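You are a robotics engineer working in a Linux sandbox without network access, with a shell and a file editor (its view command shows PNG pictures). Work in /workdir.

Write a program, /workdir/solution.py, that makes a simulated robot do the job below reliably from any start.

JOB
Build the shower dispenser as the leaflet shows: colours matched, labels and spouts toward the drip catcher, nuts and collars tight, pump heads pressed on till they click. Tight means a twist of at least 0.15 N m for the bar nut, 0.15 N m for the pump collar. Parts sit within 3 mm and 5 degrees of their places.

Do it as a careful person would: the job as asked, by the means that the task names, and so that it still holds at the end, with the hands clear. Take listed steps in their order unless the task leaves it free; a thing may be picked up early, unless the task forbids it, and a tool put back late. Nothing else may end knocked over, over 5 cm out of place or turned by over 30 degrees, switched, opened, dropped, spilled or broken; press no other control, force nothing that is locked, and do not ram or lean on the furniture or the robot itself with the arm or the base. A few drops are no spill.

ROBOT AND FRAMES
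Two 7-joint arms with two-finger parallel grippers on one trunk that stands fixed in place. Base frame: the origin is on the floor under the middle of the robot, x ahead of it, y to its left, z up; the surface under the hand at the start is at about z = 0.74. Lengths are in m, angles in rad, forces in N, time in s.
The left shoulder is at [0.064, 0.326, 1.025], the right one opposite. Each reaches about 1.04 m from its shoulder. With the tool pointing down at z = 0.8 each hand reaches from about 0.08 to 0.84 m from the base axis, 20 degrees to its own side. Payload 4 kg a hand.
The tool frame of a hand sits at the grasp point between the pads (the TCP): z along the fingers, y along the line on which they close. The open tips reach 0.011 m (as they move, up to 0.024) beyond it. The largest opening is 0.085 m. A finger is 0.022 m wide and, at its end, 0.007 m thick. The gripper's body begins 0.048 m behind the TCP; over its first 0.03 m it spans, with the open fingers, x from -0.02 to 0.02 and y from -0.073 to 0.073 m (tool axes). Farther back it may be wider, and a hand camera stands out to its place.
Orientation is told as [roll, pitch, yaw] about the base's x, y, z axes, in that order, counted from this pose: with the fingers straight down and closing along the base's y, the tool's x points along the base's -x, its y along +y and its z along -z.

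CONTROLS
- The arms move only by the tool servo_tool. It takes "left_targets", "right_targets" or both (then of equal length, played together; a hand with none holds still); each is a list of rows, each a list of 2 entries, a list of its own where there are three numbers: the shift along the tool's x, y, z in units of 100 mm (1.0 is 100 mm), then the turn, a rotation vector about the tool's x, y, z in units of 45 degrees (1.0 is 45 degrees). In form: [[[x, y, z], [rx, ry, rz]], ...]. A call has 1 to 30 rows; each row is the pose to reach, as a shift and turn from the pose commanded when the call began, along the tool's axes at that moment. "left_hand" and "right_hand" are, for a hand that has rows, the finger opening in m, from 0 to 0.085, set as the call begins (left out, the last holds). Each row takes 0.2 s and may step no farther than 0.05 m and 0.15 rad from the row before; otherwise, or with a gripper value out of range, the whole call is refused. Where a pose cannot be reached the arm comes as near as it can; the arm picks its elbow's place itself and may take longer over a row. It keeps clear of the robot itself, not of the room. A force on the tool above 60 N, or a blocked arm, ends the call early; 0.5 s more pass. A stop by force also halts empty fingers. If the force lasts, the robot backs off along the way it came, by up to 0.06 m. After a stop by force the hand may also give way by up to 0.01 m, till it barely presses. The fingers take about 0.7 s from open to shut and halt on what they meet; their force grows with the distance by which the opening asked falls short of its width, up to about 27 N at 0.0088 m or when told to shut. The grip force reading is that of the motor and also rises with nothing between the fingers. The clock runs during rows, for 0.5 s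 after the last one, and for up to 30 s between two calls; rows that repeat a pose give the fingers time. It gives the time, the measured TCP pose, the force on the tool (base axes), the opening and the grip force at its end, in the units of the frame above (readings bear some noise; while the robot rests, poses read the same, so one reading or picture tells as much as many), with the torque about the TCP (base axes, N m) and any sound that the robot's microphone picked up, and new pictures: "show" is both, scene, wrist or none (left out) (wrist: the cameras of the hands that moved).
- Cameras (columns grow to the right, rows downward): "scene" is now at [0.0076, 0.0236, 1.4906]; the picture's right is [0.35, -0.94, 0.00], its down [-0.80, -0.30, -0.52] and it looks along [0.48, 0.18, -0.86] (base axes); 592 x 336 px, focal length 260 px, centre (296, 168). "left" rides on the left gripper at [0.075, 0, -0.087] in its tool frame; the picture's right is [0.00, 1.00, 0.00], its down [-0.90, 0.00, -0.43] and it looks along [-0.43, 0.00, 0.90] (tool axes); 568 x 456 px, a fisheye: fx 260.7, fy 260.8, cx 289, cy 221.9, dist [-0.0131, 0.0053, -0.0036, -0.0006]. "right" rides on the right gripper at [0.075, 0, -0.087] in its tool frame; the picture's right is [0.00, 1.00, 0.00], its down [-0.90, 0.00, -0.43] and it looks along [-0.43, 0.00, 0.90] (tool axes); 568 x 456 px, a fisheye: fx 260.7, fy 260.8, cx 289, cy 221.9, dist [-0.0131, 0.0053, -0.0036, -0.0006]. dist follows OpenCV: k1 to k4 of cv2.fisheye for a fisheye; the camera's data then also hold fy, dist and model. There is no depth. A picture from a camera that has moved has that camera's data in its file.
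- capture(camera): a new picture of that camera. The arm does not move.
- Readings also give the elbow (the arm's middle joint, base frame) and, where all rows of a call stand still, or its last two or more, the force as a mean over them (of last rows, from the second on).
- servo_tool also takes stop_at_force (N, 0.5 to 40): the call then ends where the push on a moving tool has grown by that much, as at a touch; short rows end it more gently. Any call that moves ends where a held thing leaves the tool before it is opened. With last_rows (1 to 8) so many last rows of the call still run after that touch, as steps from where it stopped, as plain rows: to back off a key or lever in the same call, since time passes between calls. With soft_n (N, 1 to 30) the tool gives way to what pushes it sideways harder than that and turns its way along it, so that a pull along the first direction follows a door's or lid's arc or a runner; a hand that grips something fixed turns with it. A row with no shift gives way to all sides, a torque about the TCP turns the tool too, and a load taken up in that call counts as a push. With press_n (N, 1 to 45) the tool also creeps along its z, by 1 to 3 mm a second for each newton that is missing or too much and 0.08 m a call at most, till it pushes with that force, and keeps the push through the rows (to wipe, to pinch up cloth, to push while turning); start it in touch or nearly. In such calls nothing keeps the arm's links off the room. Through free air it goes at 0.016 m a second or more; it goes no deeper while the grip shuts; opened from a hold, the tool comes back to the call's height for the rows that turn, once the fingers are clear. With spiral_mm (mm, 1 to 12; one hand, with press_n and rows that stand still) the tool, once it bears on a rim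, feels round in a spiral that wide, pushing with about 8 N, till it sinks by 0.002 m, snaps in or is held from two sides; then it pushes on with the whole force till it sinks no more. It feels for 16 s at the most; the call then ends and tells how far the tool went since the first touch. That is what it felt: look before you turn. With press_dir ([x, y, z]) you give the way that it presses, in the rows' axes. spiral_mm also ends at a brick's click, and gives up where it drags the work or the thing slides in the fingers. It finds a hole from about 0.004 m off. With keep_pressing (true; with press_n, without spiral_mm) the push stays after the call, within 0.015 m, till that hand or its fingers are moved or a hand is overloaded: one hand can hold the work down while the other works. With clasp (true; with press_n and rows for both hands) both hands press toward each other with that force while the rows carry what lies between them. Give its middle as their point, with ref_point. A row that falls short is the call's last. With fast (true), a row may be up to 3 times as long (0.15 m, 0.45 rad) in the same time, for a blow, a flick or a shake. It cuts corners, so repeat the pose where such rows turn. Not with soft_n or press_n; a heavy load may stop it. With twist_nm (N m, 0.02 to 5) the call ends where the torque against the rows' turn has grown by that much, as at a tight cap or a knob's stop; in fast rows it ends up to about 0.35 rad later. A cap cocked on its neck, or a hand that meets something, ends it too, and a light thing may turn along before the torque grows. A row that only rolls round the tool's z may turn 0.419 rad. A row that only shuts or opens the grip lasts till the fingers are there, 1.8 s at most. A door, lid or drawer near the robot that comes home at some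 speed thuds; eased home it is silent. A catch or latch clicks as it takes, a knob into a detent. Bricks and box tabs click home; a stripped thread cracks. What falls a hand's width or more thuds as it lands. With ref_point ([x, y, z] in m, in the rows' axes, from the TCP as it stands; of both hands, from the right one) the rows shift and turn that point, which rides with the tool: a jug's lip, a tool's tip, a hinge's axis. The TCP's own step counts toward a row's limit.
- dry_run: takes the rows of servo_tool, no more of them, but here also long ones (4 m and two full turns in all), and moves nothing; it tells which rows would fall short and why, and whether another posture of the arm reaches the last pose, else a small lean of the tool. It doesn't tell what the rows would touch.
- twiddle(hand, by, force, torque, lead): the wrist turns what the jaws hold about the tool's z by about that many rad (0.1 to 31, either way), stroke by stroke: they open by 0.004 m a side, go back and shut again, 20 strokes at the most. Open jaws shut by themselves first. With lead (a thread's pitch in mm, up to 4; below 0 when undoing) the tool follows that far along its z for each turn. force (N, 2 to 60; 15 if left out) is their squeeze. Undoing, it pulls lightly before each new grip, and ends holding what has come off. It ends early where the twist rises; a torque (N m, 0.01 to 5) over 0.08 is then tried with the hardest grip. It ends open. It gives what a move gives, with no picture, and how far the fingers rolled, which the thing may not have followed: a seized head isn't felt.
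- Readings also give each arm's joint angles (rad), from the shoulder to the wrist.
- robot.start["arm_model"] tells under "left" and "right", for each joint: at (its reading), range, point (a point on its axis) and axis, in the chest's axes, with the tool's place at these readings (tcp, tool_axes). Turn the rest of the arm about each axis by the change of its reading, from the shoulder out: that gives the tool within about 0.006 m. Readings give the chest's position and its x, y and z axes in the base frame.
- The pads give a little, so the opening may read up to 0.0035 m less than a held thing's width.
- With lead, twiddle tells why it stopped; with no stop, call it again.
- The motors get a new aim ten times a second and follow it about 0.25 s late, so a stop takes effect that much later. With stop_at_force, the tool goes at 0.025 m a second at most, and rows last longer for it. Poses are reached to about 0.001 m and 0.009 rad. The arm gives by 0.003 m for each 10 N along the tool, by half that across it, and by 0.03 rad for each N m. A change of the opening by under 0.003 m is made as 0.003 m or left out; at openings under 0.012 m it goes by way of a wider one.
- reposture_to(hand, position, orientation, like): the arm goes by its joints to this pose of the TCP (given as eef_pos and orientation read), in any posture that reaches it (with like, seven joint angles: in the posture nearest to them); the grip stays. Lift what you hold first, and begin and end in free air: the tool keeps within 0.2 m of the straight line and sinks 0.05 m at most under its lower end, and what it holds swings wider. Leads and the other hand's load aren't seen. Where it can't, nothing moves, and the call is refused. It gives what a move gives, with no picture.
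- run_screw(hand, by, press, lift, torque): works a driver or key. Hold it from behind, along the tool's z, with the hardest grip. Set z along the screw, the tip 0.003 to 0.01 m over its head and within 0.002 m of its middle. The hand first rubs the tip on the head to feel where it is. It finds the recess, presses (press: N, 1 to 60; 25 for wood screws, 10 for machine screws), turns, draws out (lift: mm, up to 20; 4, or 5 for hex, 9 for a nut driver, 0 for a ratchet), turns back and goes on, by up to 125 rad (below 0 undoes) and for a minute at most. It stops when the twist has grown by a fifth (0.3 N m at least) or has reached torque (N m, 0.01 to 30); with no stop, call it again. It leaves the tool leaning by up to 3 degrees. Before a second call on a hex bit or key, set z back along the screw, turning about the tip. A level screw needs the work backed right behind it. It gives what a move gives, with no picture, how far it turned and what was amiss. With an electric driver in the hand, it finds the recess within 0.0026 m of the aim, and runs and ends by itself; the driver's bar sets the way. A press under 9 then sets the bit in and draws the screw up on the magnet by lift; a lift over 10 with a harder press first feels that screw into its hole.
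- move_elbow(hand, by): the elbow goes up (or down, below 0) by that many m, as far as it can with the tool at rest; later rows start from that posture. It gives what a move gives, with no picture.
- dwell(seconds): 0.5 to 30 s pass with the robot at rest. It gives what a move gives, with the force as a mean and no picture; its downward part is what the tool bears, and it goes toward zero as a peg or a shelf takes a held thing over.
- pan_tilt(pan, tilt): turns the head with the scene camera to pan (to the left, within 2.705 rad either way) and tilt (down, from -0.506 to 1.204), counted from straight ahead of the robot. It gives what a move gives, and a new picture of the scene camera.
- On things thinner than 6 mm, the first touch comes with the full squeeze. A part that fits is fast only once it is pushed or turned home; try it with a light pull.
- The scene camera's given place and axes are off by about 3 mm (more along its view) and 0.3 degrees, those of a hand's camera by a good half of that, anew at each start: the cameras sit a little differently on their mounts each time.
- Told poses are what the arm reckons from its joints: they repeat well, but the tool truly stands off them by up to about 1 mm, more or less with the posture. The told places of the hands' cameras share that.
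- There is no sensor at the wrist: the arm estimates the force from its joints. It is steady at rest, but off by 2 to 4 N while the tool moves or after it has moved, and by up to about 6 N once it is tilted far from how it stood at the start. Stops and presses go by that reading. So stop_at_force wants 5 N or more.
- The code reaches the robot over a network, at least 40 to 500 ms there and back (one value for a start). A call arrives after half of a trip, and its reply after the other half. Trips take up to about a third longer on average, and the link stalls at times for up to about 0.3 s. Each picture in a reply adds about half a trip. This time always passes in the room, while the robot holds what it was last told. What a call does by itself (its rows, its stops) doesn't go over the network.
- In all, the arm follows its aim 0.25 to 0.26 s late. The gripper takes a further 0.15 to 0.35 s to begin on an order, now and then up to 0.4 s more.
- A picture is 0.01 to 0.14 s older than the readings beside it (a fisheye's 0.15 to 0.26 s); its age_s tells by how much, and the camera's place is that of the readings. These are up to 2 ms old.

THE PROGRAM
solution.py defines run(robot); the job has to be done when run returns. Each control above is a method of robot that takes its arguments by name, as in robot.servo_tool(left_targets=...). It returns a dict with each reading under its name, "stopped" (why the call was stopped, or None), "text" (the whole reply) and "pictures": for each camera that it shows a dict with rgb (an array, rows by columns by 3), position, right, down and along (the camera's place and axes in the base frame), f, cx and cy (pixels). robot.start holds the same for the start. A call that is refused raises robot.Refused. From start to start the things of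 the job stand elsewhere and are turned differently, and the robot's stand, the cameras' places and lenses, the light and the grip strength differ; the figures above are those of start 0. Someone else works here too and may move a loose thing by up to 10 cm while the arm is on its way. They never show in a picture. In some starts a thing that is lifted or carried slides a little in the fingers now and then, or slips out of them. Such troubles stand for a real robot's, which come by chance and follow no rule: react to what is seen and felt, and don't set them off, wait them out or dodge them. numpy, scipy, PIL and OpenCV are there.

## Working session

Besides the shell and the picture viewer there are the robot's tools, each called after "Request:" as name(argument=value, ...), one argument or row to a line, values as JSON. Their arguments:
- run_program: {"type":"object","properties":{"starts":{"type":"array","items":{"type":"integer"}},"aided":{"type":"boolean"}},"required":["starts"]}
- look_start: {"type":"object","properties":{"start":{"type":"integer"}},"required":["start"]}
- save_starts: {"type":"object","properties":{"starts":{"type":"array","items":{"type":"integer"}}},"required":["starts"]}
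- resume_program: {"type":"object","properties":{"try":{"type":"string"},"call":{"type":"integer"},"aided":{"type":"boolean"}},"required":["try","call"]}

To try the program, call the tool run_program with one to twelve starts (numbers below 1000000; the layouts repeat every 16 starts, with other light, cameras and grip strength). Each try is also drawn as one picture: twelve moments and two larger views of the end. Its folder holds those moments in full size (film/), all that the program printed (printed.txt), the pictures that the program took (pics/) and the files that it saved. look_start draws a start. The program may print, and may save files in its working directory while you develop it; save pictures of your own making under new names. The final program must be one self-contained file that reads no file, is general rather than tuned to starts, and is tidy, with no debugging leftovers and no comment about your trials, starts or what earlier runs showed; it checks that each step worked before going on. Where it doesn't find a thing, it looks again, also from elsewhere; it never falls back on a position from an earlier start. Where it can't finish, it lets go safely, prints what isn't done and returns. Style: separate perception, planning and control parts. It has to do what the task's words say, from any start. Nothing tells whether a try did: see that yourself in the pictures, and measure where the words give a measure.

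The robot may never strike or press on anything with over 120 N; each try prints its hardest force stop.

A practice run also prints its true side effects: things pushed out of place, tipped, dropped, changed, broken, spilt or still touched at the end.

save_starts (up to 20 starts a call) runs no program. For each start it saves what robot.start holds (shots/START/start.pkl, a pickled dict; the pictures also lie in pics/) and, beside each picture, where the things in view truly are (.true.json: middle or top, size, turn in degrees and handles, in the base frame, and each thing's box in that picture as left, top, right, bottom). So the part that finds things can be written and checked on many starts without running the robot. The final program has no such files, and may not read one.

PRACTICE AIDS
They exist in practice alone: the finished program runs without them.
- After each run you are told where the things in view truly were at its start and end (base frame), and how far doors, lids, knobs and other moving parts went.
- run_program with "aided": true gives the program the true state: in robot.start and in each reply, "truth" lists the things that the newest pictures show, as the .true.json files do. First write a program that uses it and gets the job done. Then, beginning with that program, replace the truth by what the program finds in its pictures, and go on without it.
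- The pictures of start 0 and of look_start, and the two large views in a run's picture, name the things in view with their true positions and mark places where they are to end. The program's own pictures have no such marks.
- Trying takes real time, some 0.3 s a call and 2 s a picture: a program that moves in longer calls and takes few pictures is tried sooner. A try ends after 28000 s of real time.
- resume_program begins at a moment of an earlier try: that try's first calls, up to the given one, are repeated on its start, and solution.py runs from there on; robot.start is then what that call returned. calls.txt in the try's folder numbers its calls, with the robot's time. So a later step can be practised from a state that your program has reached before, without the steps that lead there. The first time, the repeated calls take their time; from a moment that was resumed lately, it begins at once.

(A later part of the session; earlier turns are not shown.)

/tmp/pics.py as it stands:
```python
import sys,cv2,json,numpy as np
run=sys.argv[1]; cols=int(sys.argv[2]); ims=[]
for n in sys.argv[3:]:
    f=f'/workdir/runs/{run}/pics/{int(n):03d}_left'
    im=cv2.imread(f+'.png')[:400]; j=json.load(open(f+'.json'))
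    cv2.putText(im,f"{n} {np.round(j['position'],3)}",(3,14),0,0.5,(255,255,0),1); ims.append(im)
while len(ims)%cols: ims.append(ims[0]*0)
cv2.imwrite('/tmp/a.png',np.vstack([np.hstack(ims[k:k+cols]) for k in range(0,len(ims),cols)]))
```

Request:
run_program(
  starts=[199,201,202,203,204,205,206,207,208,209,210,211],
)

```text
start 199: the program ran to its end; ended at 1652 s after 431 calls; force stops 0; side effects: none; picture: runs/040_start199/film.png
truly, at the start (base frame, m): dispenser stand middle [0.436, 0.308, 0.804], turned -92.0 degrees; drip catcher middle [0.425, 0.651, 0.753], turned -89.0 degrees; locking bar middle [0.35, 0.649, 0.76], turned -89.0 degrees; shampoo flask middle [0.516, 0.568, 0.808], turned -89.0 degrees; marker ring middle [0.327, 0.03, 0.748], turned -90.0 degrees; pump core middle [0.545, 0.07, 0.812], turned -90.0 degrees; conditioner flask middle [0.513, 0.738, 0.808], turned -89.0 degrees; marker ring middle [0.327, -0.035, 0.748], turned -90.0 degrees; pump core middle [0.545, 0.0, 0.812], turned -90.0 degrees; shower gel flask middle [0.515, 0.653, 0.808], turned -89.0 degrees; marker ring middle [0.327, 0.095, 0.748], turned -90.0 degrees; pump core middle [0.545, -0.07, 0.812], turned -90.0 degrees; bar nut middle [0.327, -0.098, 0.75], turned -90.0 degrees; bar nut middle [0.392, -0.098, 0.75], turned -90.0 degrees; pump collar middle [0.392, 0.095, 0.753], turned -90.0 degrees; pump head middle [0.46, 0.062, 0.755], turned -90.0 degrees
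truly, at the end (base frame, m): dispenser stand middle [0.436, 0.308, 0.804], turned -92.0 degrees; drip catcher middle [0.4, 0.31, 0.761], turned 88.0 degrees; locking bar middle [0.463, 0.307, 0.853], turned 88.0 degrees; shampoo flask middle [0.466, 0.379, 0.816], turned -91.0 degrees; marker ring middle [0.465, 0.379, 0.861], turned -3.0 degrees; pump core middle [0.466, 0.379, 0.844], turned -47.0 degrees; conditioner flask middle [0.463, 0.307, 0.816], turned -92.0 degrees; marker ring middle [0.463, 0.307, 0.861], turned -64.0 degrees; pump core middle [0.463, 0.307, 0.844], turned -64.0 degrees; shower gel flask middle [0.46, 0.234, 0.816], turned -93.0 degrees; marker ring middle [0.46, 0.234, 0.861], turned -122.0 degrees; pump core middle [0.46, 0.235, 0.844], turned -62.0 degrees; bar nut middle [0.468, 0.429, 0.863], turned 39.0 degrees; bar nut middle [0.458, 0.185, 0.863], turned -81.0 degrees; pump collar middle [0.463, 0.307, 0.876], turned -78.0 degrees; pump head middle [0.444, 0.308, 0.909], turned -92.0 degrees
Trying again: the collar isn't where it was.

start 201: the program ran to its end; ended at 1622 s after 428 calls; force stops 0; side effects: none; picture: runs/040_start201/film.png
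truly, at the start (base frame, m): dispenser stand middle [0.448, 0.266, 0.804], turned -128.0 degrees; drip catcher middle [0.415, 0.57, 0.753], turned -90.0 degrees; locking bar middle [0.34, 0.57, 0.76], turned -90.0 degrees; shampoo flask middle [0.505, 0.485, 0.808], turned -90.0 degrees; marker ring middle [0.327, -0.02, 0.748], turned -90.0 degrees; pump core middle [0.545, 0.02, 0.812], turned -90.0 degrees; conditioner flask middle [0.505, 0.655, 0.808], turned -90.0 degrees; marker ring middle [0.327, -0.085, 0.748], turned -90.0 degrees; pump core middle [0.545, -0.05, 0.812], turned -90.0 degrees; shower gel flask middle [0.505, 0.57, 0.808], turned -90.0 degrees; marker ring middle [0.327, 0.045, 0.748], turned -90.0 degrees; pump core middle [0.545, -0.12, 0.812], turned -90.0 degrees; bar nut middle [0.327, -0.148, 0.75], turned -90.0 degrees; bar nut middle [0.392, -0.148, 0.75], turned -90.0 degrees; pump collar middle [0.392, 0.045, 0.753], turned -90.0 degrees; pump head middle [0.46, 0.012, 0.755], turned -90.0 degrees
truly, at the end (base frame, m): dispenser stand middle [0.448, 0.266, 0.804], turned -128.0 degrees; drip catcher middle [0.42, 0.288, 0.761], turned -128.0 degrees; locking bar middle [0.47, 0.25, 0.853], turned -128.0 degrees; shampoo flask middle [0.513, 0.306, 0.816], turned -128.0 degrees; marker ring middle [0.513, 0.306, 0.861], turned -21.0 degrees; pump core middle [0.513, 0.305, 0.844], turned -67.0 degrees; conditioner flask middle [0.469, 0.25, 0.816], turned -128.0 degrees; marker ring middle [0.469, 0.249, 0.861], turned -67.0 degrees; pump core middle [0.469, 0.249, 0.844], turned -53.0 degrees; shower gel flask middle [0.425, 0.193, 0.816], turned -128.0 degrees; marker ring middle [0.424, 0.193, 0.861], turned -38.0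 degrees; pump core middle [0.425, 0.192, 0.844], turned -68.0 degrees; bar nut middle [0.544, 0.345, 0.863], turned 4.0 degrees; bar nut middle [0.394, 0.153, 0.863], turned 3.0 degrees; pump collar middle [0.513, 0.306, 0.876], turned -62.0 degrees; pump head middle [0.498, 0.318, 0.91], turned -128.0 degrees

start 202: the program ran to its end; ended at 1768 s after 463 calls; force stops 0; side effects: none; picture: runs/040_start202/film.png
truly, at the start (base frame, m): dispenser stand middle [0.451, 0.217, 0.804], turned -20.0 degrees; drip catcher middle [0.415, 0.52, 0.753], turned -90.0 degrees; locking bar middle [0.34, 0.52, 0.76], turned -90.0 degrees; shampoo flask middle [0.505, 0.435, 0.808], turned -90.0 degrees; marker ring middle [0.327, -0.07, 0.748], turned -90.0 degrees; pump core middle [0.545, -0.03, 0.812], turned -90.0 degrees; conditioner flask middle [0.505, 0.605, 0.808], turned -90.0 degrees; marker ring middle [0.327, -0.135, 0.748], turned -90.0 degrees; pump core middle [0.545, -0.1, 0.812], turned -90.0 degrees; shower gel flask middle [0.505, 0.52, 0.808], turned -90.0 degrees; marker ring middle [0.327, -0.005, 0.748], turned -90.0 degrees; pump core middle [0.545, -0.17, 0.812], turned -90.0 degrees; bar nut middle [0.327, -0.198, 0.75], turned -90.0 degrees; bar nut middle [0.392, -0.198, 0.75], turned -90.0 degrees; pump collar middle [0.392, -0.005, 0.753], turned -90.0 degrees; pump head middle [0.46, -0.038, 0.755], turned -90.0 degrees
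truly, at the end (base frame, m): dispenser stand middle [0.451, 0.217, 0.804], turned -19.0 degrees; drip catcher middle [0.438, 0.183, 0.761], turned 160.0 degrees; locking bar middle [0.46, 0.242, 0.853], turned 161.0 degrees; shampoo flask middle [0.392, 0.266, 0.816], turned -20.0 degrees; marker ring middle [0.392, 0.267, 0.861], turned 10.0 degrees; pump core middle [0.392, 0.267, 0.844], turned -64.0 degrees; conditioner flask middle [0.46, 0.242, 0.816], turned -19.0 degrees; marker ring middle [0.459, 0.242, 0.861], turned -80.0 degrees; pump core middle [0.46, 0.242, 0.844], turned -63.0 degrees; shower gel flask middle [0.528, 0.218, 0.816], turned -19.0 degrees; marker ring middle [0.528, 0.217, 0.861], turned -80.0 degrees; pump core middle [0.528, 0.219, 0.844], turned -64.0 degrees; bar nut middle [0.345, 0.283, 0.863], turned -56.0 degrees; bar nut middle [0.575, 0.202, 0.863], turned -35.0 degrees; pump collar middle [0.392, 0.266, 0.876], turned -56.0 degrees; pump head middle [0.386, 0.248, 0.909], turned -19.0 degrees
Trying again: the ring isn't where it was.
Trying again: the fingers were held up beside the pump head.

start 203: the program ran to its end; ended at 1985 s after 483 calls; force stops 0; side effects: none; picture: runs/040_start203/film.png
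truly, at the start (base frame, m): dispenser stand middle [0.547, 0.277, 0.804], turned 12.0 degrees; drip catcher middle [0.516, 0.584, 0.753], turned -83.0 degrees; locking bar middle [0.442, 0.557, 0.76], turned -87.0 degrees; shampoo flask middle [0.61, 0.48, 0.808], turned -87.0 degrees; marker ring middle [0.427, -0.02, 0.748], turned -90.0 degrees; pump core middle [0.645, 0.02, 0.812], turned -90.0 degrees; conditioner flask middle [0.602, 0.65, 0.808], turned -87.0 degrees; marker ring middle [0.427, -0.085, 0.748], turned -90.0 degrees; pump core middle [0.645, -0.05, 0.812], turned -90.0 degrees; shower gel flask middle [0.606, 0.565, 0.808], turned -87.0 degrees; marker ring middle [0.427, 0.045, 0.748], turned -90.0 degrees; pump core middle [0.645, -0.12, 0.812], turned -90.0 degrees; bar nut middle [0.427, -0.148, 0.75], turned -90.0 degrees; bar nut middle [0.492, -0.148, 0.75], turned -90.0 degrees; pump collar middle [0.492, 0.045, 0.753], turned -90.0 degrees; pump head middle [0.56, 0.012, 0.755], turned -90.0 degrees
truly, at the end (base frame, m): dispenser stand middle [0.547, 0.277, 0.804], turned 12.0 degrees; drip catcher middle [0.506, 0.23, 0.765], turned -168.0 degrees; locking bar middle [0.542, 0.303, 0.853], turned -167.0 degrees; shampoo flask middle [0.471, 0.287, 0.816], turned 12.0 degrees; marker ring middle [0.471, 0.288, 0.861], turned -48.0 degrees; pump core middle [0.472, 0.287, 0.844], turned -63.0 degrees; conditioner flask middle [0.542, 0.304, 0.816], turned 13.0 degrees; marker ring middle [0.541, 0.304, 0.861], turned -49.0 degrees; pump core middle [0.542, 0.303, 0.844], turned -62.0 degrees; shower gel flask middle [0.612, 0.319, 0.816], turned 13.0 degrees; marker ring middle [0.611, 0.319, 0.861], turned 12.0 degrees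; pump core middle [0.612, 0.319, 0.844], turned -46.0 degrees; bar nut middle [0.422, 0.277, 0.863], turned -57.0 degrees; bar nut middle [0.66, 0.329, 0.863], turned -22.0 degrees; pump collar middle [0.471, 0.287, 0.876], turned -82.0 degrees; pump head middle [0.476, 0.268, 0.909], turned 13.0 degrees
Trying again: the drip catcher isn't where it was.
Trying again: the drip catcher doesn't sit right.
Trying again: the drip catcher doesn't go onto its seat.
Trying again: the drip catcher doesn't sit right.

start 204: the program ran to its end; ended at 1977 s after 524 calls; force stops 0; side effects: none; picture: runs/040_start204/film.png
truly, at the start (base frame, m): dispenser stand middle [0.5, 0.219, 0.804], turned 83.0 degrees; drip catcher middle [0.419, 0.548, 0.753], turned -90.0 degrees; locking bar middle [0.344, 0.548, 0.76], turned -90.0 degrees; shampoo flask middle [0.509, 0.463, 0.808], turned -90.0 degrees; marker ring middle [0.335, -0.054, 0.748], turned -93.0 degrees; pump core middle [0.555, -0.024, 0.812], turned -93.0 degrees; conditioner flask middle [0.509, 0.633, 0.808], turned -90.0 degrees; marker ring middle [0.332, -0.119, 0.748], turned -93.0 degrees; pump core middle [0.551, -0.094, 0.812], turned -93.0 degrees; shower gel flask middle [0.509, 0.548, 0.808], turned -90.0 degrees; marker ring middle [0.338, 0.011, 0.748], turned -93.0 degrees; pump core middle [0.548, -0.164, 0.812], turned -93.0 degrees; bar nut middle [0.329, -0.182, 0.75], turned -93.0 degrees; bar nut middle [0.394, -0.185, 0.75], turned -93.0 degrees; pump collar middle [0.403, 0.008, 0.753], turned -93.0 degrees; pump head middle [0.469, -0.028, 0.755], turned -93.0 degrees
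truly, at the end (base frame, m): dispenser stand middle [0.5, 0.219, 0.804], turned 83.0 degrees; drip catcher middle [0.536, 0.215, 0.761], turned 83.0 degrees; locking bar middle [0.473, 0.223, 0.853], turned 83.0 degrees; shampoo flask middle [0.464, 0.151, 0.816], turned 84.0 degrees; marker ring middle [0.464, 0.151, 0.861], turned -133.0 degrees; pump core middle [0.464, 0.151, 0.844], turned -83.0 degrees; conditioner flask middle [0.472, 0.223, 0.816], turned 84.0 degrees; marker ring middle [0.473, 0.223, 0.861], turned -68.0 degrees; pump core middle [0.473, 0.223, 0.844], turned -52.0 degrees; shower gel flask middle [0.481, 0.294, 0.816], turned 84.0 degrees; marker ring middle [0.481, 0.293, 0.861], turned -7.0 degrees; pump core middle [0.482, 0.294, 0.844], turned -51.0 degrees; bar nut middle [0.458, 0.101, 0.863], turned -103.0 degrees; bar nut middle [0.488, 0.343, 0.863], turned -175.0 degrees; pump collar middle [0.464, 0.151, 0.876], turned -59.0 degrees; pump head middle [0.502, 0.291, 0.908], turned 83.0 degrees
Trying again: the nut slipped out of the fingers.
Trying again: the nut was set down for a better grip.
Trying again: the nut was set down for a better grip.

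start 205: the program ran to its end; ended at 1538 s after 458 calls; force stops 0; side effects: none; picture: runs/040_start205/film.png
truly, at the start (base frame, m): dispenser stand middle [0.453, 0.206, 0.804], turned 87.0 degrees; drip catcher middle [0.415, 0.52, 0.753], turned -90.0 degrees; locking bar middle [0.34, 0.52, 0.76], turned -90.0 degrees; shampoo flask middle [0.505, 0.435, 0.808], turned -90.0 degrees; marker ring middle [0.327, -0.07, 0.748], turned -90.0 degrees; pump core middle [0.545, -0.03, 0.812], turned -90.0 degrees; conditioner flask middle [0.505, 0.605, 0.808], turned -90.0 degrees; marker ring middle [0.327, -0.135, 0.748], turned -90.0 degrees; pump core middle [0.545, -0.1, 0.812], turned -90.0 degrees; shower gel flask middle [0.505, 0.52, 0.808], turned -90.0 degrees; marker ring middle [0.327, -0.005, 0.748], turned -90.0 degrees; pump core middle [0.545, -0.17, 0.812], turned -90.0 degrees; bar nut middle [0.327, -0.198, 0.75], turned -90.0 degrees; bar nut middle [0.392, -0.198, 0.75], turned -90.0 degrees; pump collar middle [0.392, -0.005, 0.753], turned -90.0 degrees; pump head middle [0.46, -0.038, 0.755], turned -90.0 degrees
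truly, at the end (base frame, m): dispenser stand middle [0.453, 0.206, 0.804], turned 88.0 degrees; drip catcher middle [0.489, 0.205, 0.761], turned 88.0 degrees; locking bar middle [0.426, 0.206, 0.853], turned 88.0 degrees; shampoo flask middle [0.424, 0.135, 0.816], turned 88.0 degrees; marker ring middle [0.423, 0.135, 0.861], turned -122.0 degrees; pump core middle [0.545, -0.03, 0.812], turned -90.0 degrees; conditioner flask middle [0.427, 0.207, 0.816], turned 88.0 degrees; marker ring middle [0.426, 0.207, 0.861], turned -48.0 degrees; pump core middle [0.545, -0.1, 0.812], turned -90.0 degrees; shower gel flask middle [0.429, 0.278, 0.816], turned 88.0 degrees; marker ring middle [0.365, 0.214, 0.744], turned -123.0 degrees; pump core middle [0.545, -0.17, 0.812], turned -90.0 degrees; bar nut middle [0.431, 0.329, 0.863], turned 39.0 degrees; bar nut middle [0.421, 0.085, 0.863], turned -98.0 degrees; pump collar middle [0.392, -0.005, 0.753], turned -90.0 degrees; pump head middle [0.46, -0.038, 0.755], turned -90.0 degrees
Trying again: the ring slipped out of the fingers.
Trying again: stopped in row 2 (left hand): the held thing left the tool; the commanded pose is now the measured one.
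Trying again: there was no room to grasp the ring.
Trying again: there was no room to grasp the ring.
Trying again: there was no room to grasp the ring.
Trying again: there was no room to grasp the ring.
Trying again: there was no room to grasp the ring.
Trying again: there was no room to grasp the ring.
Trying again: there was no room to grasp the ring.
Trying again: there was no room to grasp the ring.
Trying again: there was no room to grasp the ring.
Trying again: there was no room to grasp the ring.
Trying again: there was no room to grasp the ring.
Stopped: there was no room to grasp the ring. Not done: blue ring, pump core, pump core, pump core, collar, collar, collar, pump head, pump head, pump head.

start 206: the program ran to its end; ended at 1753 s after 424 calls; force stops 0; side effects: none; picture: runs/040_start206/film.png
truly, at the start (base frame, m): dispenser stand middle [0.349, 0.26, 0.804], turned -47.0 degrees; drip catcher middle [0.372, 0.569, 0.753], turned -87.0 degrees; locking bar middle [0.297, 0.566, 0.76], turned -87.0 degrees; shampoo flask middle [0.466, 0.488, 0.808], turned -87.0 degrees; marker ring middle [0.282, -0.013, 0.748], turned -92.0 degrees; pump core middle [0.502, 0.02, 0.812], turned -92.0 degrees; conditioner flask middle [0.458, 0.658, 0.808], turned -87.0 degrees; marker ring middle [0.28, -0.078, 0.748], turned -92.0 degrees; pump core middle [0.499, -0.05, 0.812], turned -92.0 degrees; shower gel flask middle [0.462, 0.573, 0.808], turned -87.0 degrees; marker ring middle [0.285, 0.052, 0.748], turned -92.0 degrees; pump core middle [0.497, -0.12, 0.812], turned -92.0 degrees; bar nut middle [0.278, -0.14, 0.75], turned -92.0 degrees; bar nut middle [0.343, -0.143, 0.75], turned -92.0 degrees; pump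 collar middle [0.35, 0.05, 0.753], turned -92.0 degrees; pump head middle [0.416, 0.015, 0.755], turned -92.0 degrees
truly, at the end (base frame, m): dispenser stand middle [0.349, 0.26, 0.804], turned -48.0 degrees; drip catcher middle [0.322, 0.236, 0.761], turned 133.0 degrees; locking bar middle [0.369, 0.279, 0.853], turned 132.0 degrees; shampoo flask middle [0.32, 0.331, 0.816], turned -47.0 degrees; marker ring middle [0.32, 0.331, 0.861], turned -79.0 degrees; pump core middle [0.321, 0.331, 0.844], turned -61.0 degrees; conditioner flask middle [0.369, 0.278, 0.816], turned -47.0 degrees; marker ring middle [0.369, 0.278, 0.861], turned -49.0 degrees; pump core middle [0.417, 0.225, 0.844], turned -63.0 degrees; shower gel flask middle [0.418, 0.225, 0.816], turned -47.0 degrees; marker ring middle [0.418, 0.225, 0.861], turned -100.0 degrees; pump core middle [0.37, 0.278, 0.844], turned -49.0 degrees; bar nut middle [0.287, 0.368, 0.863], turned -52.0 degrees; bar nut middle [0.451, 0.188, 0.863], turned -54.0 degrees; pump collar middle [0.32, 0.331, 0.876], turned -71.0 degrees; pump head middle [0.306, 0.318, 0.91], turned -47.0 degrees

start 207: the program ran to its end; ended at 1607 s after 429 calls; force stops 0; side effects: none; picture: runs/040_start207/film.png
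truly, at the start (base frame, m): dispenser stand middle [0.516, 0.221, 0.804], turned -165.0 degrees; drip catcher middle [0.515, 0.541, 0.753], turned -87.0 degrees; locking bar middle [0.44, 0.537, 0.76], turned -87.0 degrees; shampoo flask middle [0.609, 0.46, 0.808], turned -87.0 degrees; marker ring middle [0.431, -0.058, 0.748], turned -94.0 degrees; pump core middle [0.651, -0.033, 0.812], turned -94.0 degrees; conditioner flask middle [0.601, 0.63, 0.808], turned -87.0 degrees; marker ring middle [0.426, -0.122, 0.748], turned -94.0 degrees; pump core middle [0.646, -0.103, 0.812], turned -94.0 degrees; shower gel flask middle [0.605, 0.545, 0.808], turned -87.0 degrees; marker ring middle [0.436, 0.007, 0.748], turned -94.0 degrees; pump core middle [0.641, -0.173, 0.812], turned -94.0 degrees; bar nut middle [0.422, -0.185, 0.75], turned -94.0 degrees; bar nut middle [0.487, -0.19, 0.75], turned -94.0 degrees; pump collar middle [0.5, 0.003, 0.753], turned -94.0 degrees; pump head middle [0.566, -0.035, 0.755], turned -94.0 degrees
truly, at the end (base frame, m): dispenser stand middle [0.516, 0.222, 0.804], turned -165.0 degrees; drip catcher middle [0.507, 0.257, 0.761], turned -165.0 degrees; locking bar middle [0.524, 0.196, 0.853], turned -165.0 degrees; shampoo flask middle [0.592, 0.214, 0.816], turned -165.0 degrees; marker ring middle [0.593, 0.214, 0.861], turned -17.0 degrees; pump core middle [0.523, 0.196, 0.844], turned -74.0 degrees; conditioner flask middle [0.523, 0.196, 0.816], turned -165.0 degrees; marker ring middle [0.523, 0.196, 0.861], turned -77.0 degrees; pump core middle [0.592, 0.214, 0.844], turned -75.0 degrees; shower gel flask middle [0.453, 0.178, 0.816], turned -165.0 degrees; marker ring middle [0.453, 0.178, 0.861], turned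 -4.0 degrees; pump core middle [0.454, 0.177, 0.844], turned -75.0 degrees; bar nut middle [0.641, 0.227, 0.863], turned -30.0 degrees; bar nut middle [0.405, 0.165, 0.863], turned -42.0 degrees; pump collar middle [0.592, 0.214, 0.876], turned -52.0 degrees; pump head middle [0.587, 0.233, 0.909], turned -166.0 degrees

start 208: the program ran to its end; ended at 1779 s after 483 calls; force stops 0; side effects: none; picture: runs/040_start208/film.png
truly, at the start (base frame, m): dispenser stand middle [0.419, 0.262, 0.804], turned 69.0 degrees; drip catcher middle [0.416, 0.569, 0.753], turned -90.0 degrees; locking bar middle [0.341, 0.569, 0.76], turned -90.0 degrees; shampoo flask middle [0.506, 0.484, 0.808], turned -90.0 degrees; marker ring middle [0.327, -0.02, 0.748], turned -90.0 degrees; pump core middle [0.545, 0.02, 0.812], turned -90.0 degrees; conditioner flask middle [0.506, 0.654, 0.808], turned -90.0 degrees; marker ring middle [0.327, -0.085, 0.748], turned -90.0 degrees; pump core middle [0.545, -0.05, 0.812], turned -90.0 degrees; shower gel flask middle [0.506, 0.569, 0.808], turned -90.0 degrees; marker ring middle [0.327, 0.045, 0.748], turned -90.0 degrees; pump core middle [0.545, -0.12, 0.812], turned -90.0 degrees; bar nut middle [0.327, -0.148, 0.75], turned -90.0 degrees; bar nut middle [0.392, -0.148, 0.75], turned -90.0 degrees; pump collar middle [0.392, 0.045, 0.753], turned -90.0 degrees; pump head middle [0.46, 0.012, 0.755], turned -90.0 degrees
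truly, at the end (base frame, m): dispenser stand middle [0.418, 0.263, 0.804], turned 69.0 degrees; drip catcher middle [0.452, 0.25, 0.761], turned -111.0 degrees; locking bar middle [0.393, 0.272, 0.853], turned -110.0 degrees; shampoo flask middle [0.367, 0.205, 0.816], turned 70.0 degrees; marker ring middle [0.367, 0.205, 0.861], turned -111.0 degrees; pump core middle [0.368, 0.205, 0.844], turned -80.0 degrees; conditioner flask middle [0.393, 0.273, 0.816], turned 70.0 degrees; marker ring middle [0.393, 0.273, 0.861], turned -51.0 degrees; pump core middle [0.393, 0.272, 0.844], turned -50.0 degrees; shower gel flask middle [0.418, 0.341, 0.816], turned 69.0 degrees; marker ring middle [0.418, 0.341, 0.861], turned -7.0 degrees; bar nut middle [0.436, 0.387, 0.863], turned 0.0 degrees; bar nut middle [0.35, 0.158, 0.863], turned -100.0 degrees; pump collar middle [0.367, 0.205, 0.876], turned -106.0 degrees; pump head middle [0.437, 0.333, 0.909], turned 70.0 degrees; pump collar middle [0.418, 0.341, 0.876], turned -115.0 degrees
Trying again: the drip catcher isn't where it was.
Trying again: the nut was set down for a better grip.

start 209: the program ran to its end; ended at 1678 s after 449 calls; force stops 0; side effects: none; picture: runs/040_start209/film.png
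truly, at the start (base frame, m): dispenser stand middle [0.45, 0.269, 0.804], turned -23.0 degrees; drip catcher middle [0.419, 0.622, 0.753], turned -88.0 degrees; locking bar middle [0.344, 0.619, 0.76], turned -88.0 degrees; shampoo flask middle [0.512, 0.54, 0.808], turned -88.0 degrees; marker ring middle [0.327, 0.03, 0.748], turned -90.0 degrees; pump core middle [0.545, 0.07, 0.812], turned -90.0 degrees; conditioner flask middle [0.506, 0.71, 0.808], turned -88.0 degrees; marker ring middle [0.327, -0.035, 0.748], turned -90.0 degrees; pump core middle [0.545, 0.0, 0.812], turned -90.0 degrees; shower gel flask middle [0.509, 0.625, 0.808], turned -88.0 degrees; marker ring middle [0.327, 0.095, 0.748], turned -90.0 degrees; pump core middle [0.545, -0.07, 0.812], turned -90.0 degrees; bar nut middle [0.327, -0.098, 0.75], turned -90.0 degrees; bar nut middle [0.392, -0.098, 0.75], turned -90.0 degrees; pump collar middle [0.392, 0.095, 0.753], turned -90.0 degrees; pump head middle [0.46, 0.062, 0.755], turned -90.0 degrees
truly, at the end (base frame, m): dispenser stand middle [0.449, 0.268, 0.804], turned -23.0 degrees; drip catcher middle [0.436, 0.234, 0.761], turned 157.0 degrees; locking bar middle [0.46, 0.292, 0.853], turned 157.0 degrees; shampoo flask middle [0.394, 0.321, 0.816], turned -22.0 degrees; marker ring middle [0.394, 0.321, 0.861], turned -83.0 degrees; pump core middle [0.394, 0.32, 0.844], turned -67.0 degrees; conditioner flask middle [0.46, 0.293, 0.816], turned -23.0 degrees; marker ring middle [0.461, 0.292, 0.861], turned -69.0 degrees; pump core middle [0.46, 0.293, 0.844], turned -68.0 degrees; shower gel flask middle [0.526, 0.265, 0.816], turned -23.0 degrees; marker ring middle [0.526, 0.266, 0.861], turned -110.0 degrees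; pump core middle [0.526, 0.265, 0.844], turned -53.0 degrees; bar nut middle [0.347, 0.34, 0.863], turned -88.0 degrees; bar nut middle [0.572, 0.246, 0.863], turned -41.0 degrees; pump collar middle [0.526, 0.265, 0.876], turned -125.0 degrees; pump head middle [0.519, 0.247, 0.91], turned -22.0 degrees
Trying again: the ring isn't where it was.
Trying again: the pump head isn't where it was.

start 210: the program ran to its end; ended at 1659 s after 441 calls; force stops 0; side effects: none; picture: runs/040_start210/film.png
truly, at the start (base frame, m): dispenser stand middle [0.507, 0.106, 0.804], turned -101.0 degrees; drip catcher middle [0.465, 0.42, 0.753], turned -90.0 degrees; locking bar middle [0.39, 0.42, 0.76], turned -90.0 degrees; shampoo flask middle [0.555, 0.335, 0.808], turned -90.0 degrees; marker ring middle [0.377, -0.17, 0.748], turned -90.0 degrees; pump core middle [0.595, -0.13, 0.812], turned -90.0 degrees; conditioner flask middle [0.555, 0.505, 0.808], turned -90.0 degrees; marker ring middle [0.377, -0.235, 0.748], turned -90.0 degrees; pump core middle [0.595, -0.2, 0.812], turned -90.0 degrees; shower gel flask middle [0.555, 0.42, 0.808], turned -90.0 degrees; marker ring middle [0.377, -0.105, 0.748], turned -90.0 degrees; pump core middle [0.595, -0.27, 0.812], turned -90.0 degrees; bar nut middle [0.377, -0.298, 0.75], turned -90.0 degrees; bar nut middle [0.442, -0.298, 0.75], turned -90.0 degrees; pump collar middle [0.442, -0.105, 0.753], turned -90.0 degrees; pump head middle [0.51, -0.138, 0.755], turned -90.0 degrees
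truly, at the end (base frame, m): dispenser stand middle [0.507, 0.106, 0.804], turned -101.0 degrees; drip catcher middle [0.472, 0.113, 0.761], turned 79.0 degrees; locking bar middle [0.534, 0.101, 0.853], turned 79.0 degrees; shampoo flask middle [0.547, 0.171, 0.816], turned -100.0 degrees; marker ring middle [0.547, 0.172, 0.861], turned -102.0 degrees; conditioner flask middle [0.534, 0.101, 0.816], turned -101.0 degrees; marker ring middle [0.534, 0.101, 0.861], turned -72.0 degrees; pump core middle [0.534, 0.1, 0.844], turned -70.0 degrees; shower gel flask middle [0.52, 0.03, 0.816], turned -99.0 degrees; marker ring middle [0.52, 0.03, 0.861], turned -101.0 degrees; pump core middle [0.521, 0.03, 0.844], turned -68.0 degrees; bar nut middle [0.556, 0.221, 0.863], turned -14.0 degrees; bar nut middle [0.511, -0.019, 0.863], turned -48.0 degrees; pump collar middle [0.547, 0.171, 0.876], turned -40.0 degrees; pump head middle [0.528, 0.175, 0.909], turned -101.0 degrees; pump collar middle [0.52, 0.03, 0.876], turned -85.0 degrees
Trying again: the nut isn't where it was.

start 211: the program ran to its end; ended at 1616 s after 446 calls; force stops 0; side effects: none; picture: runs/040_start211/film.png
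truly, at the start (base frame, m): dispenser stand middle [0.449, 0.211, 0.804], turned 44.0 degrees; drip catcher middle [0.407, 0.554, 0.753], turned 92.0 degrees; locking bar middle [0.34, 0.52, 0.76], turned -90.0 degrees; shampoo flask middle [0.505, 0.435, 0.808], turned -90.0 degrees; marker ring middle [0.336, -0.056, 0.748], turned -90.0 degrees; pump core middle [0.554, -0.016, 0.812], turned -90.0 degrees; conditioner flask middle [0.505, 0.605, 0.808], turned -90.0 degrees; marker ring middle [0.336, -0.121, 0.748], turned -90.0 degrees; pump core middle [0.554, -0.086, 0.812], turned -90.0 degrees; shower gel flask middle [0.505, 0.52, 0.808], turned -90.0 degrees; marker ring middle [0.336, 0.009, 0.748], turned -90.0 degrees; pump core middle [0.554, -0.156, 0.812], turned -90.0 degrees; bar nut middle [0.336, -0.184, 0.75], turned -90.0 degrees; bar nut middle [0.401, -0.184, 0.75], turned -90.0 degrees; pump collar middle [0.401, 0.009, 0.753], turned -90.0 degrees; pump head middle [0.469, -0.024, 0.755], turned -90.0 degrees
truly, at the end (base frame, m): dispenser stand middle [0.449, 0.211, 0.804], turned 44.0 degrees; drip catcher middle [0.474, 0.184, 0.761], turned 44.0 degrees; locking bar middle [0.432, 0.23, 0.853], turned -136.0 degrees; shampoo flask middle [0.379, 0.18, 0.816], turned 44.0 degrees; marker ring middle [0.38, 0.18, 0.861], turned -33.0 degrees; pump core middle [0.379, 0.179, 0.844], turned -89.0 degrees; conditioner flask middle [0.43, 0.23, 0.816], turned 45.0 degrees; marker ring middle [0.431, 0.23, 0.861], turned -76.0 degrees; shower gel flask middle [0.482, 0.279, 0.816], turned 44.0 degrees; marker ring middle [0.483, 0.28, 0.861], turned -16.0 degrees; pump core middle [0.431, 0.23, 0.844], turned -60.0 degrees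; bar nut middle [0.518, 0.315, 0.863], turned -3.0 degrees; bar nut middle [0.343, 0.145, 0.863], turned -3.0 degrees; pump collar middle [0.379, 0.18, 0.876], turned -68.0 degrees; pump head middle [0.392, 0.165, 0.91], turned 44.0 degrees; pump collar middle [0.482, 0.279, 0.876], turned -91.0 degrees
```

```bash
cd /workdir; cp solution.py old/final_040.py; ls runs/040_start203/pics | grep png | sed -n 20,75p | tr '\n' ' '; grep -n "^def seated" -A22 src/c_perception.py; grep -n "^def fit" -A45 src/c_perception.py; grep -n "^FOUND\|^SEEN" src/*
```

```text
032_left.png 033_left.png 035_left.png 036_left.png 040_left.png 045_left.png 047_left.png 052_left.png 058_left.png 063_left.png 069_left.png 071_left.png 072_left.png 076_left.png 084_left.png 088_left.png 097_left.png 102_left.png 110_left.png 111_left.png 112_left.png 116_left.png 123_left.png 127_left.png 132_left.png 134_left.png 137_left.png 138_left.png 143_left.png 148_left.png 153_left.png 157_left.png 159_left.png 160_left.png 161_left.png 166_left.png 171_left.png 176_left.png 181_left.png 182_left.png 183_left.png 184_left.png 189_left.png 194_left.png 199_left.png 203_left.png 204_left.png 205_left.png 209_left.png 214_left.png 215_left.png 221_left.png 222_left.png 223_left.png 226_left.png 232_left.png 413:def seated(views, kind, pose):
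414-    """The fit of a part that was set down at this pose and may have been held up."""
415-    tilts = [np.r_[0, 0, 0, 0.1 * pose[:3, 0]], np.r_[0, 0, 0, 0.02 * pose[:3, 1]]] if kind.long else []
416-    fits = [fit(views, kind.shape, nudged(pose, np.r_[UP * rise, 0, 0, 0]),
417-                np.vstack([sliding(kind.shape, 0.003), [0, 0, 0.004, 0, 0, 0], *tilts]))
418-            for rise in (0.0, 0.006, 0.012)]
419-    best = max(fits, key=lambda found: found.score - 5 * abs(found.pose[2, 3] - pose[2, 3]))
420-    return best if best.score > SEEN and best.seen > 0.15 else None
421-
422-
423-def overlap(shape, pose, other):
424-    """Whether the middle of a posed shape falls on another thing."""
425-    middle = carry(inverse(other.pose) @ pose, (0, 0, shape.top / 2))
426-    return any(block.margin(middle) < 0.008 or block._replace(holes=()).margin(middle) < 0
427-               for block in other.shape.blocks)
428-
429-
430-def discover(plan, thing, others):
431-    """The best fit of a thing anywhere on the plan where no other thing is."""
432-    guesses = [pose for rest in thing.kind.rests for pose in plan.guesses(thing.shape, rest)
433-               if not any(overlap(thing.shape, pose, other) for other in others)]
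434-    fits = [sighted(plan.views, thing, pose, 0.003) for pose in guesses]
435-    return max((found for found in fits if found and found.score > FOUND), default=None,
148:def fit(views, shape, pose, leeway, in_hand=False):
149-    """Refines a pose. The rows of leeway are the twists by which it may be off, two shifts first."""
150-    leeway, amounts = np.asarray(leeway), np.zeros(len(leeway))
151-    for stage, span in enumerate((None, 2.0, 1.5, 1.5)):
152-        now = nudged(pose, amounts @ leeway)
153-        if stage < 2:
154-            traces = traces_of(views, shape, now, in_hand)
155-        if not traces:
156-            return Fit(pose, 0.0, 0.0, 0.0)
157-        for trace in traces:
158-            trace.locate(trace.edges, now)
159-        rates = np.vstack([trace.rates() for trace in traces]) @ leeway.T
160-        weights = np.concatenate([trace.weights for trace in traces])
161-        if span is None:
162-            amounts = best_guess(traces, rates, weights)
163-            continue
164-        offsets, trust = np.hstack([trace.nearest_edges(span) for trace in traces])
165-        change = np.zeros_like(amounts)
166-        for scale in (1.0, 0.6, 0.4, 0.3, 0.3):
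167-            pull = weights * trust / (1 + ((offsets - rates @ change) / scale) ** 2) / 0.5 ** 2
168-            change = np.linalg.solve(rates.T * pull @ rates + np.eye(len(change)),
169-                                     rates.T * pull @ offsets - amounts)
170-        amounts = amounts + change
171-    evidence = np.concatenate([trace.profiles(np.array([-0.5, 0, 0.5]))[0].max(axis=1)
172-                               for trace in traces])
173-    shares = weights * np.cos(bearing(rates.T) - np.arange(8)[:, None] * np.pi / 8) ** 2 + 1e-9
174-    return Fit(nudged(pose, amounts @ leeway), np.average(evidence, weights=weights),
175-               max(trace.seen for trace in traces), np.min(shares @ evidence / shares.sum(axis=1)))
176-
177-
178-def best_guess(traces, rates, weights):
179-    """Tries poses all over the leeway and returns the one with most evidence."""
180-    span = int(min(np.abs(rates).sum(axis=1).max() + 1, 24))
181-    evidence = np.vstack([trace.profiles(np.arange(-span, span + 0.1, 0.5))[0] for trace in traces])
182-    evidence = cv2.GaussianBlur(evidence, (7, 1), 1.2)
183-    some = slice(None, None, 1 + len(weights) // 400)
184-    rates, weights, evidence = rates[some], weights[some], evidence[some]
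185-    best, random = np.zeros(rates.shape[1]), np.random.default_rng(0)
186-    for spread in (1.0, 0.3, 0.1):
187-        guesses = best + spread * random.uniform(-1, 1, (1000, len(best)))
188-        guesses[0] = best
189-        index = np.clip(np.rint(2 * (guesses @ rates.T + span)), 0, 4 * span).astype(int)
190-        support = evidence[np.arange(len(weights)), index] @ weights / weights.sum()
191-        best = guesses[np.argmax(support - 0.01 * (guesses ** 2).sum(axis=1))]
192-    return best
193-
src/c_perception.py:7:SEEN, FOUND = 0.45, 0.55    # least scores: where a thing is expected, and elsewhere
```

View /workdir/runs/040_start203/film.png

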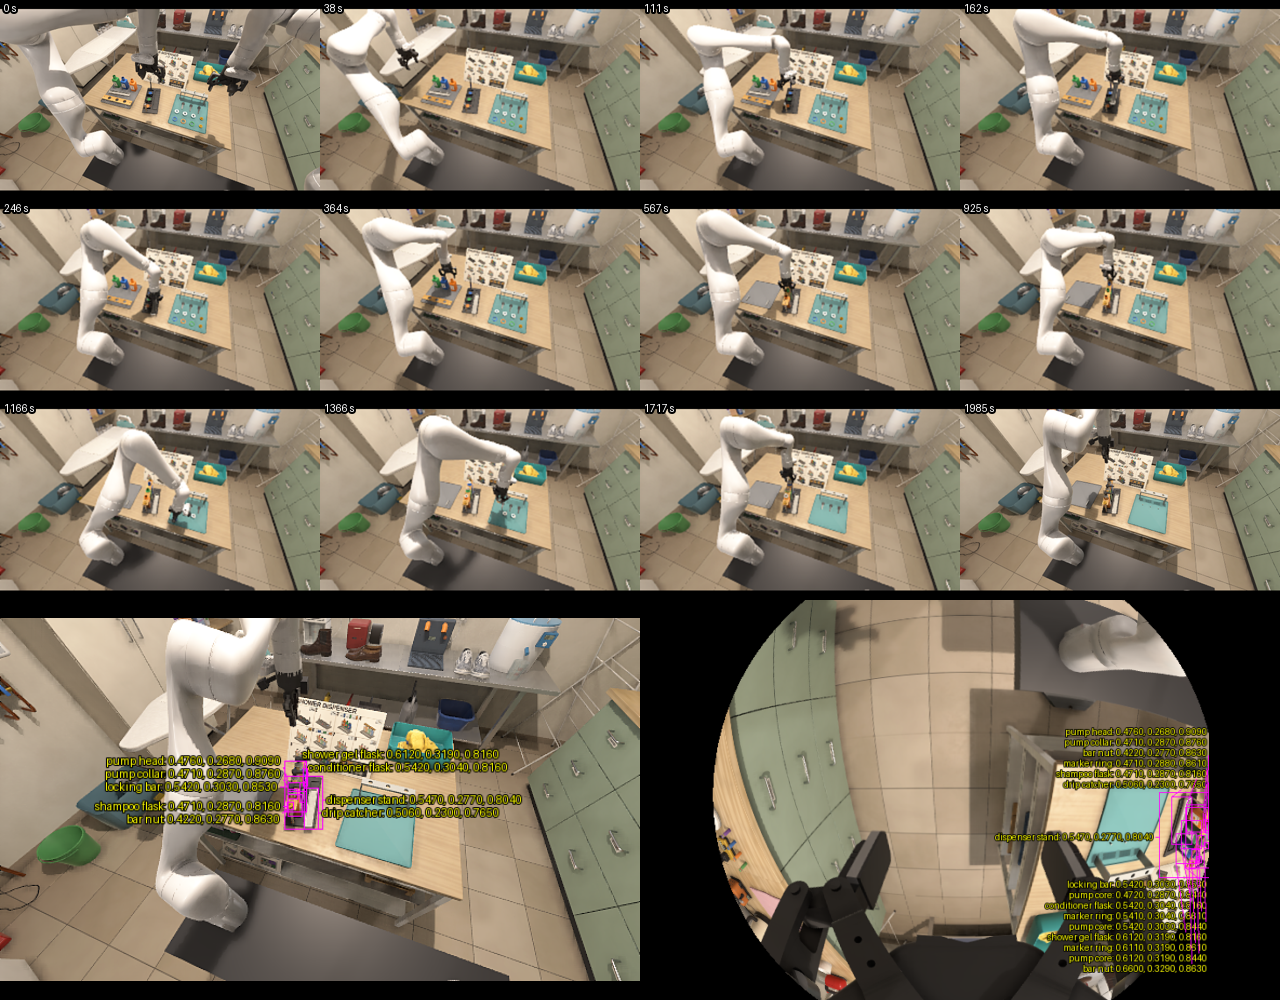

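```bash
cd /workdir; python3 /tmp/pics.py 040_start203 4 45 47 52 58 63 69 71 72 76 84 88 97 102 110 111 112 116 123 127 132 134; python3 -c "
import cv2; im=cv2.imread('/tmp/a.png'); cv2.imwrite('/tmp/a.png',cv2.resize(im,None,fx=0.72,fy=0.72,interpolation=cv2.INTER_AREA))"
```

```text
(no output)
```

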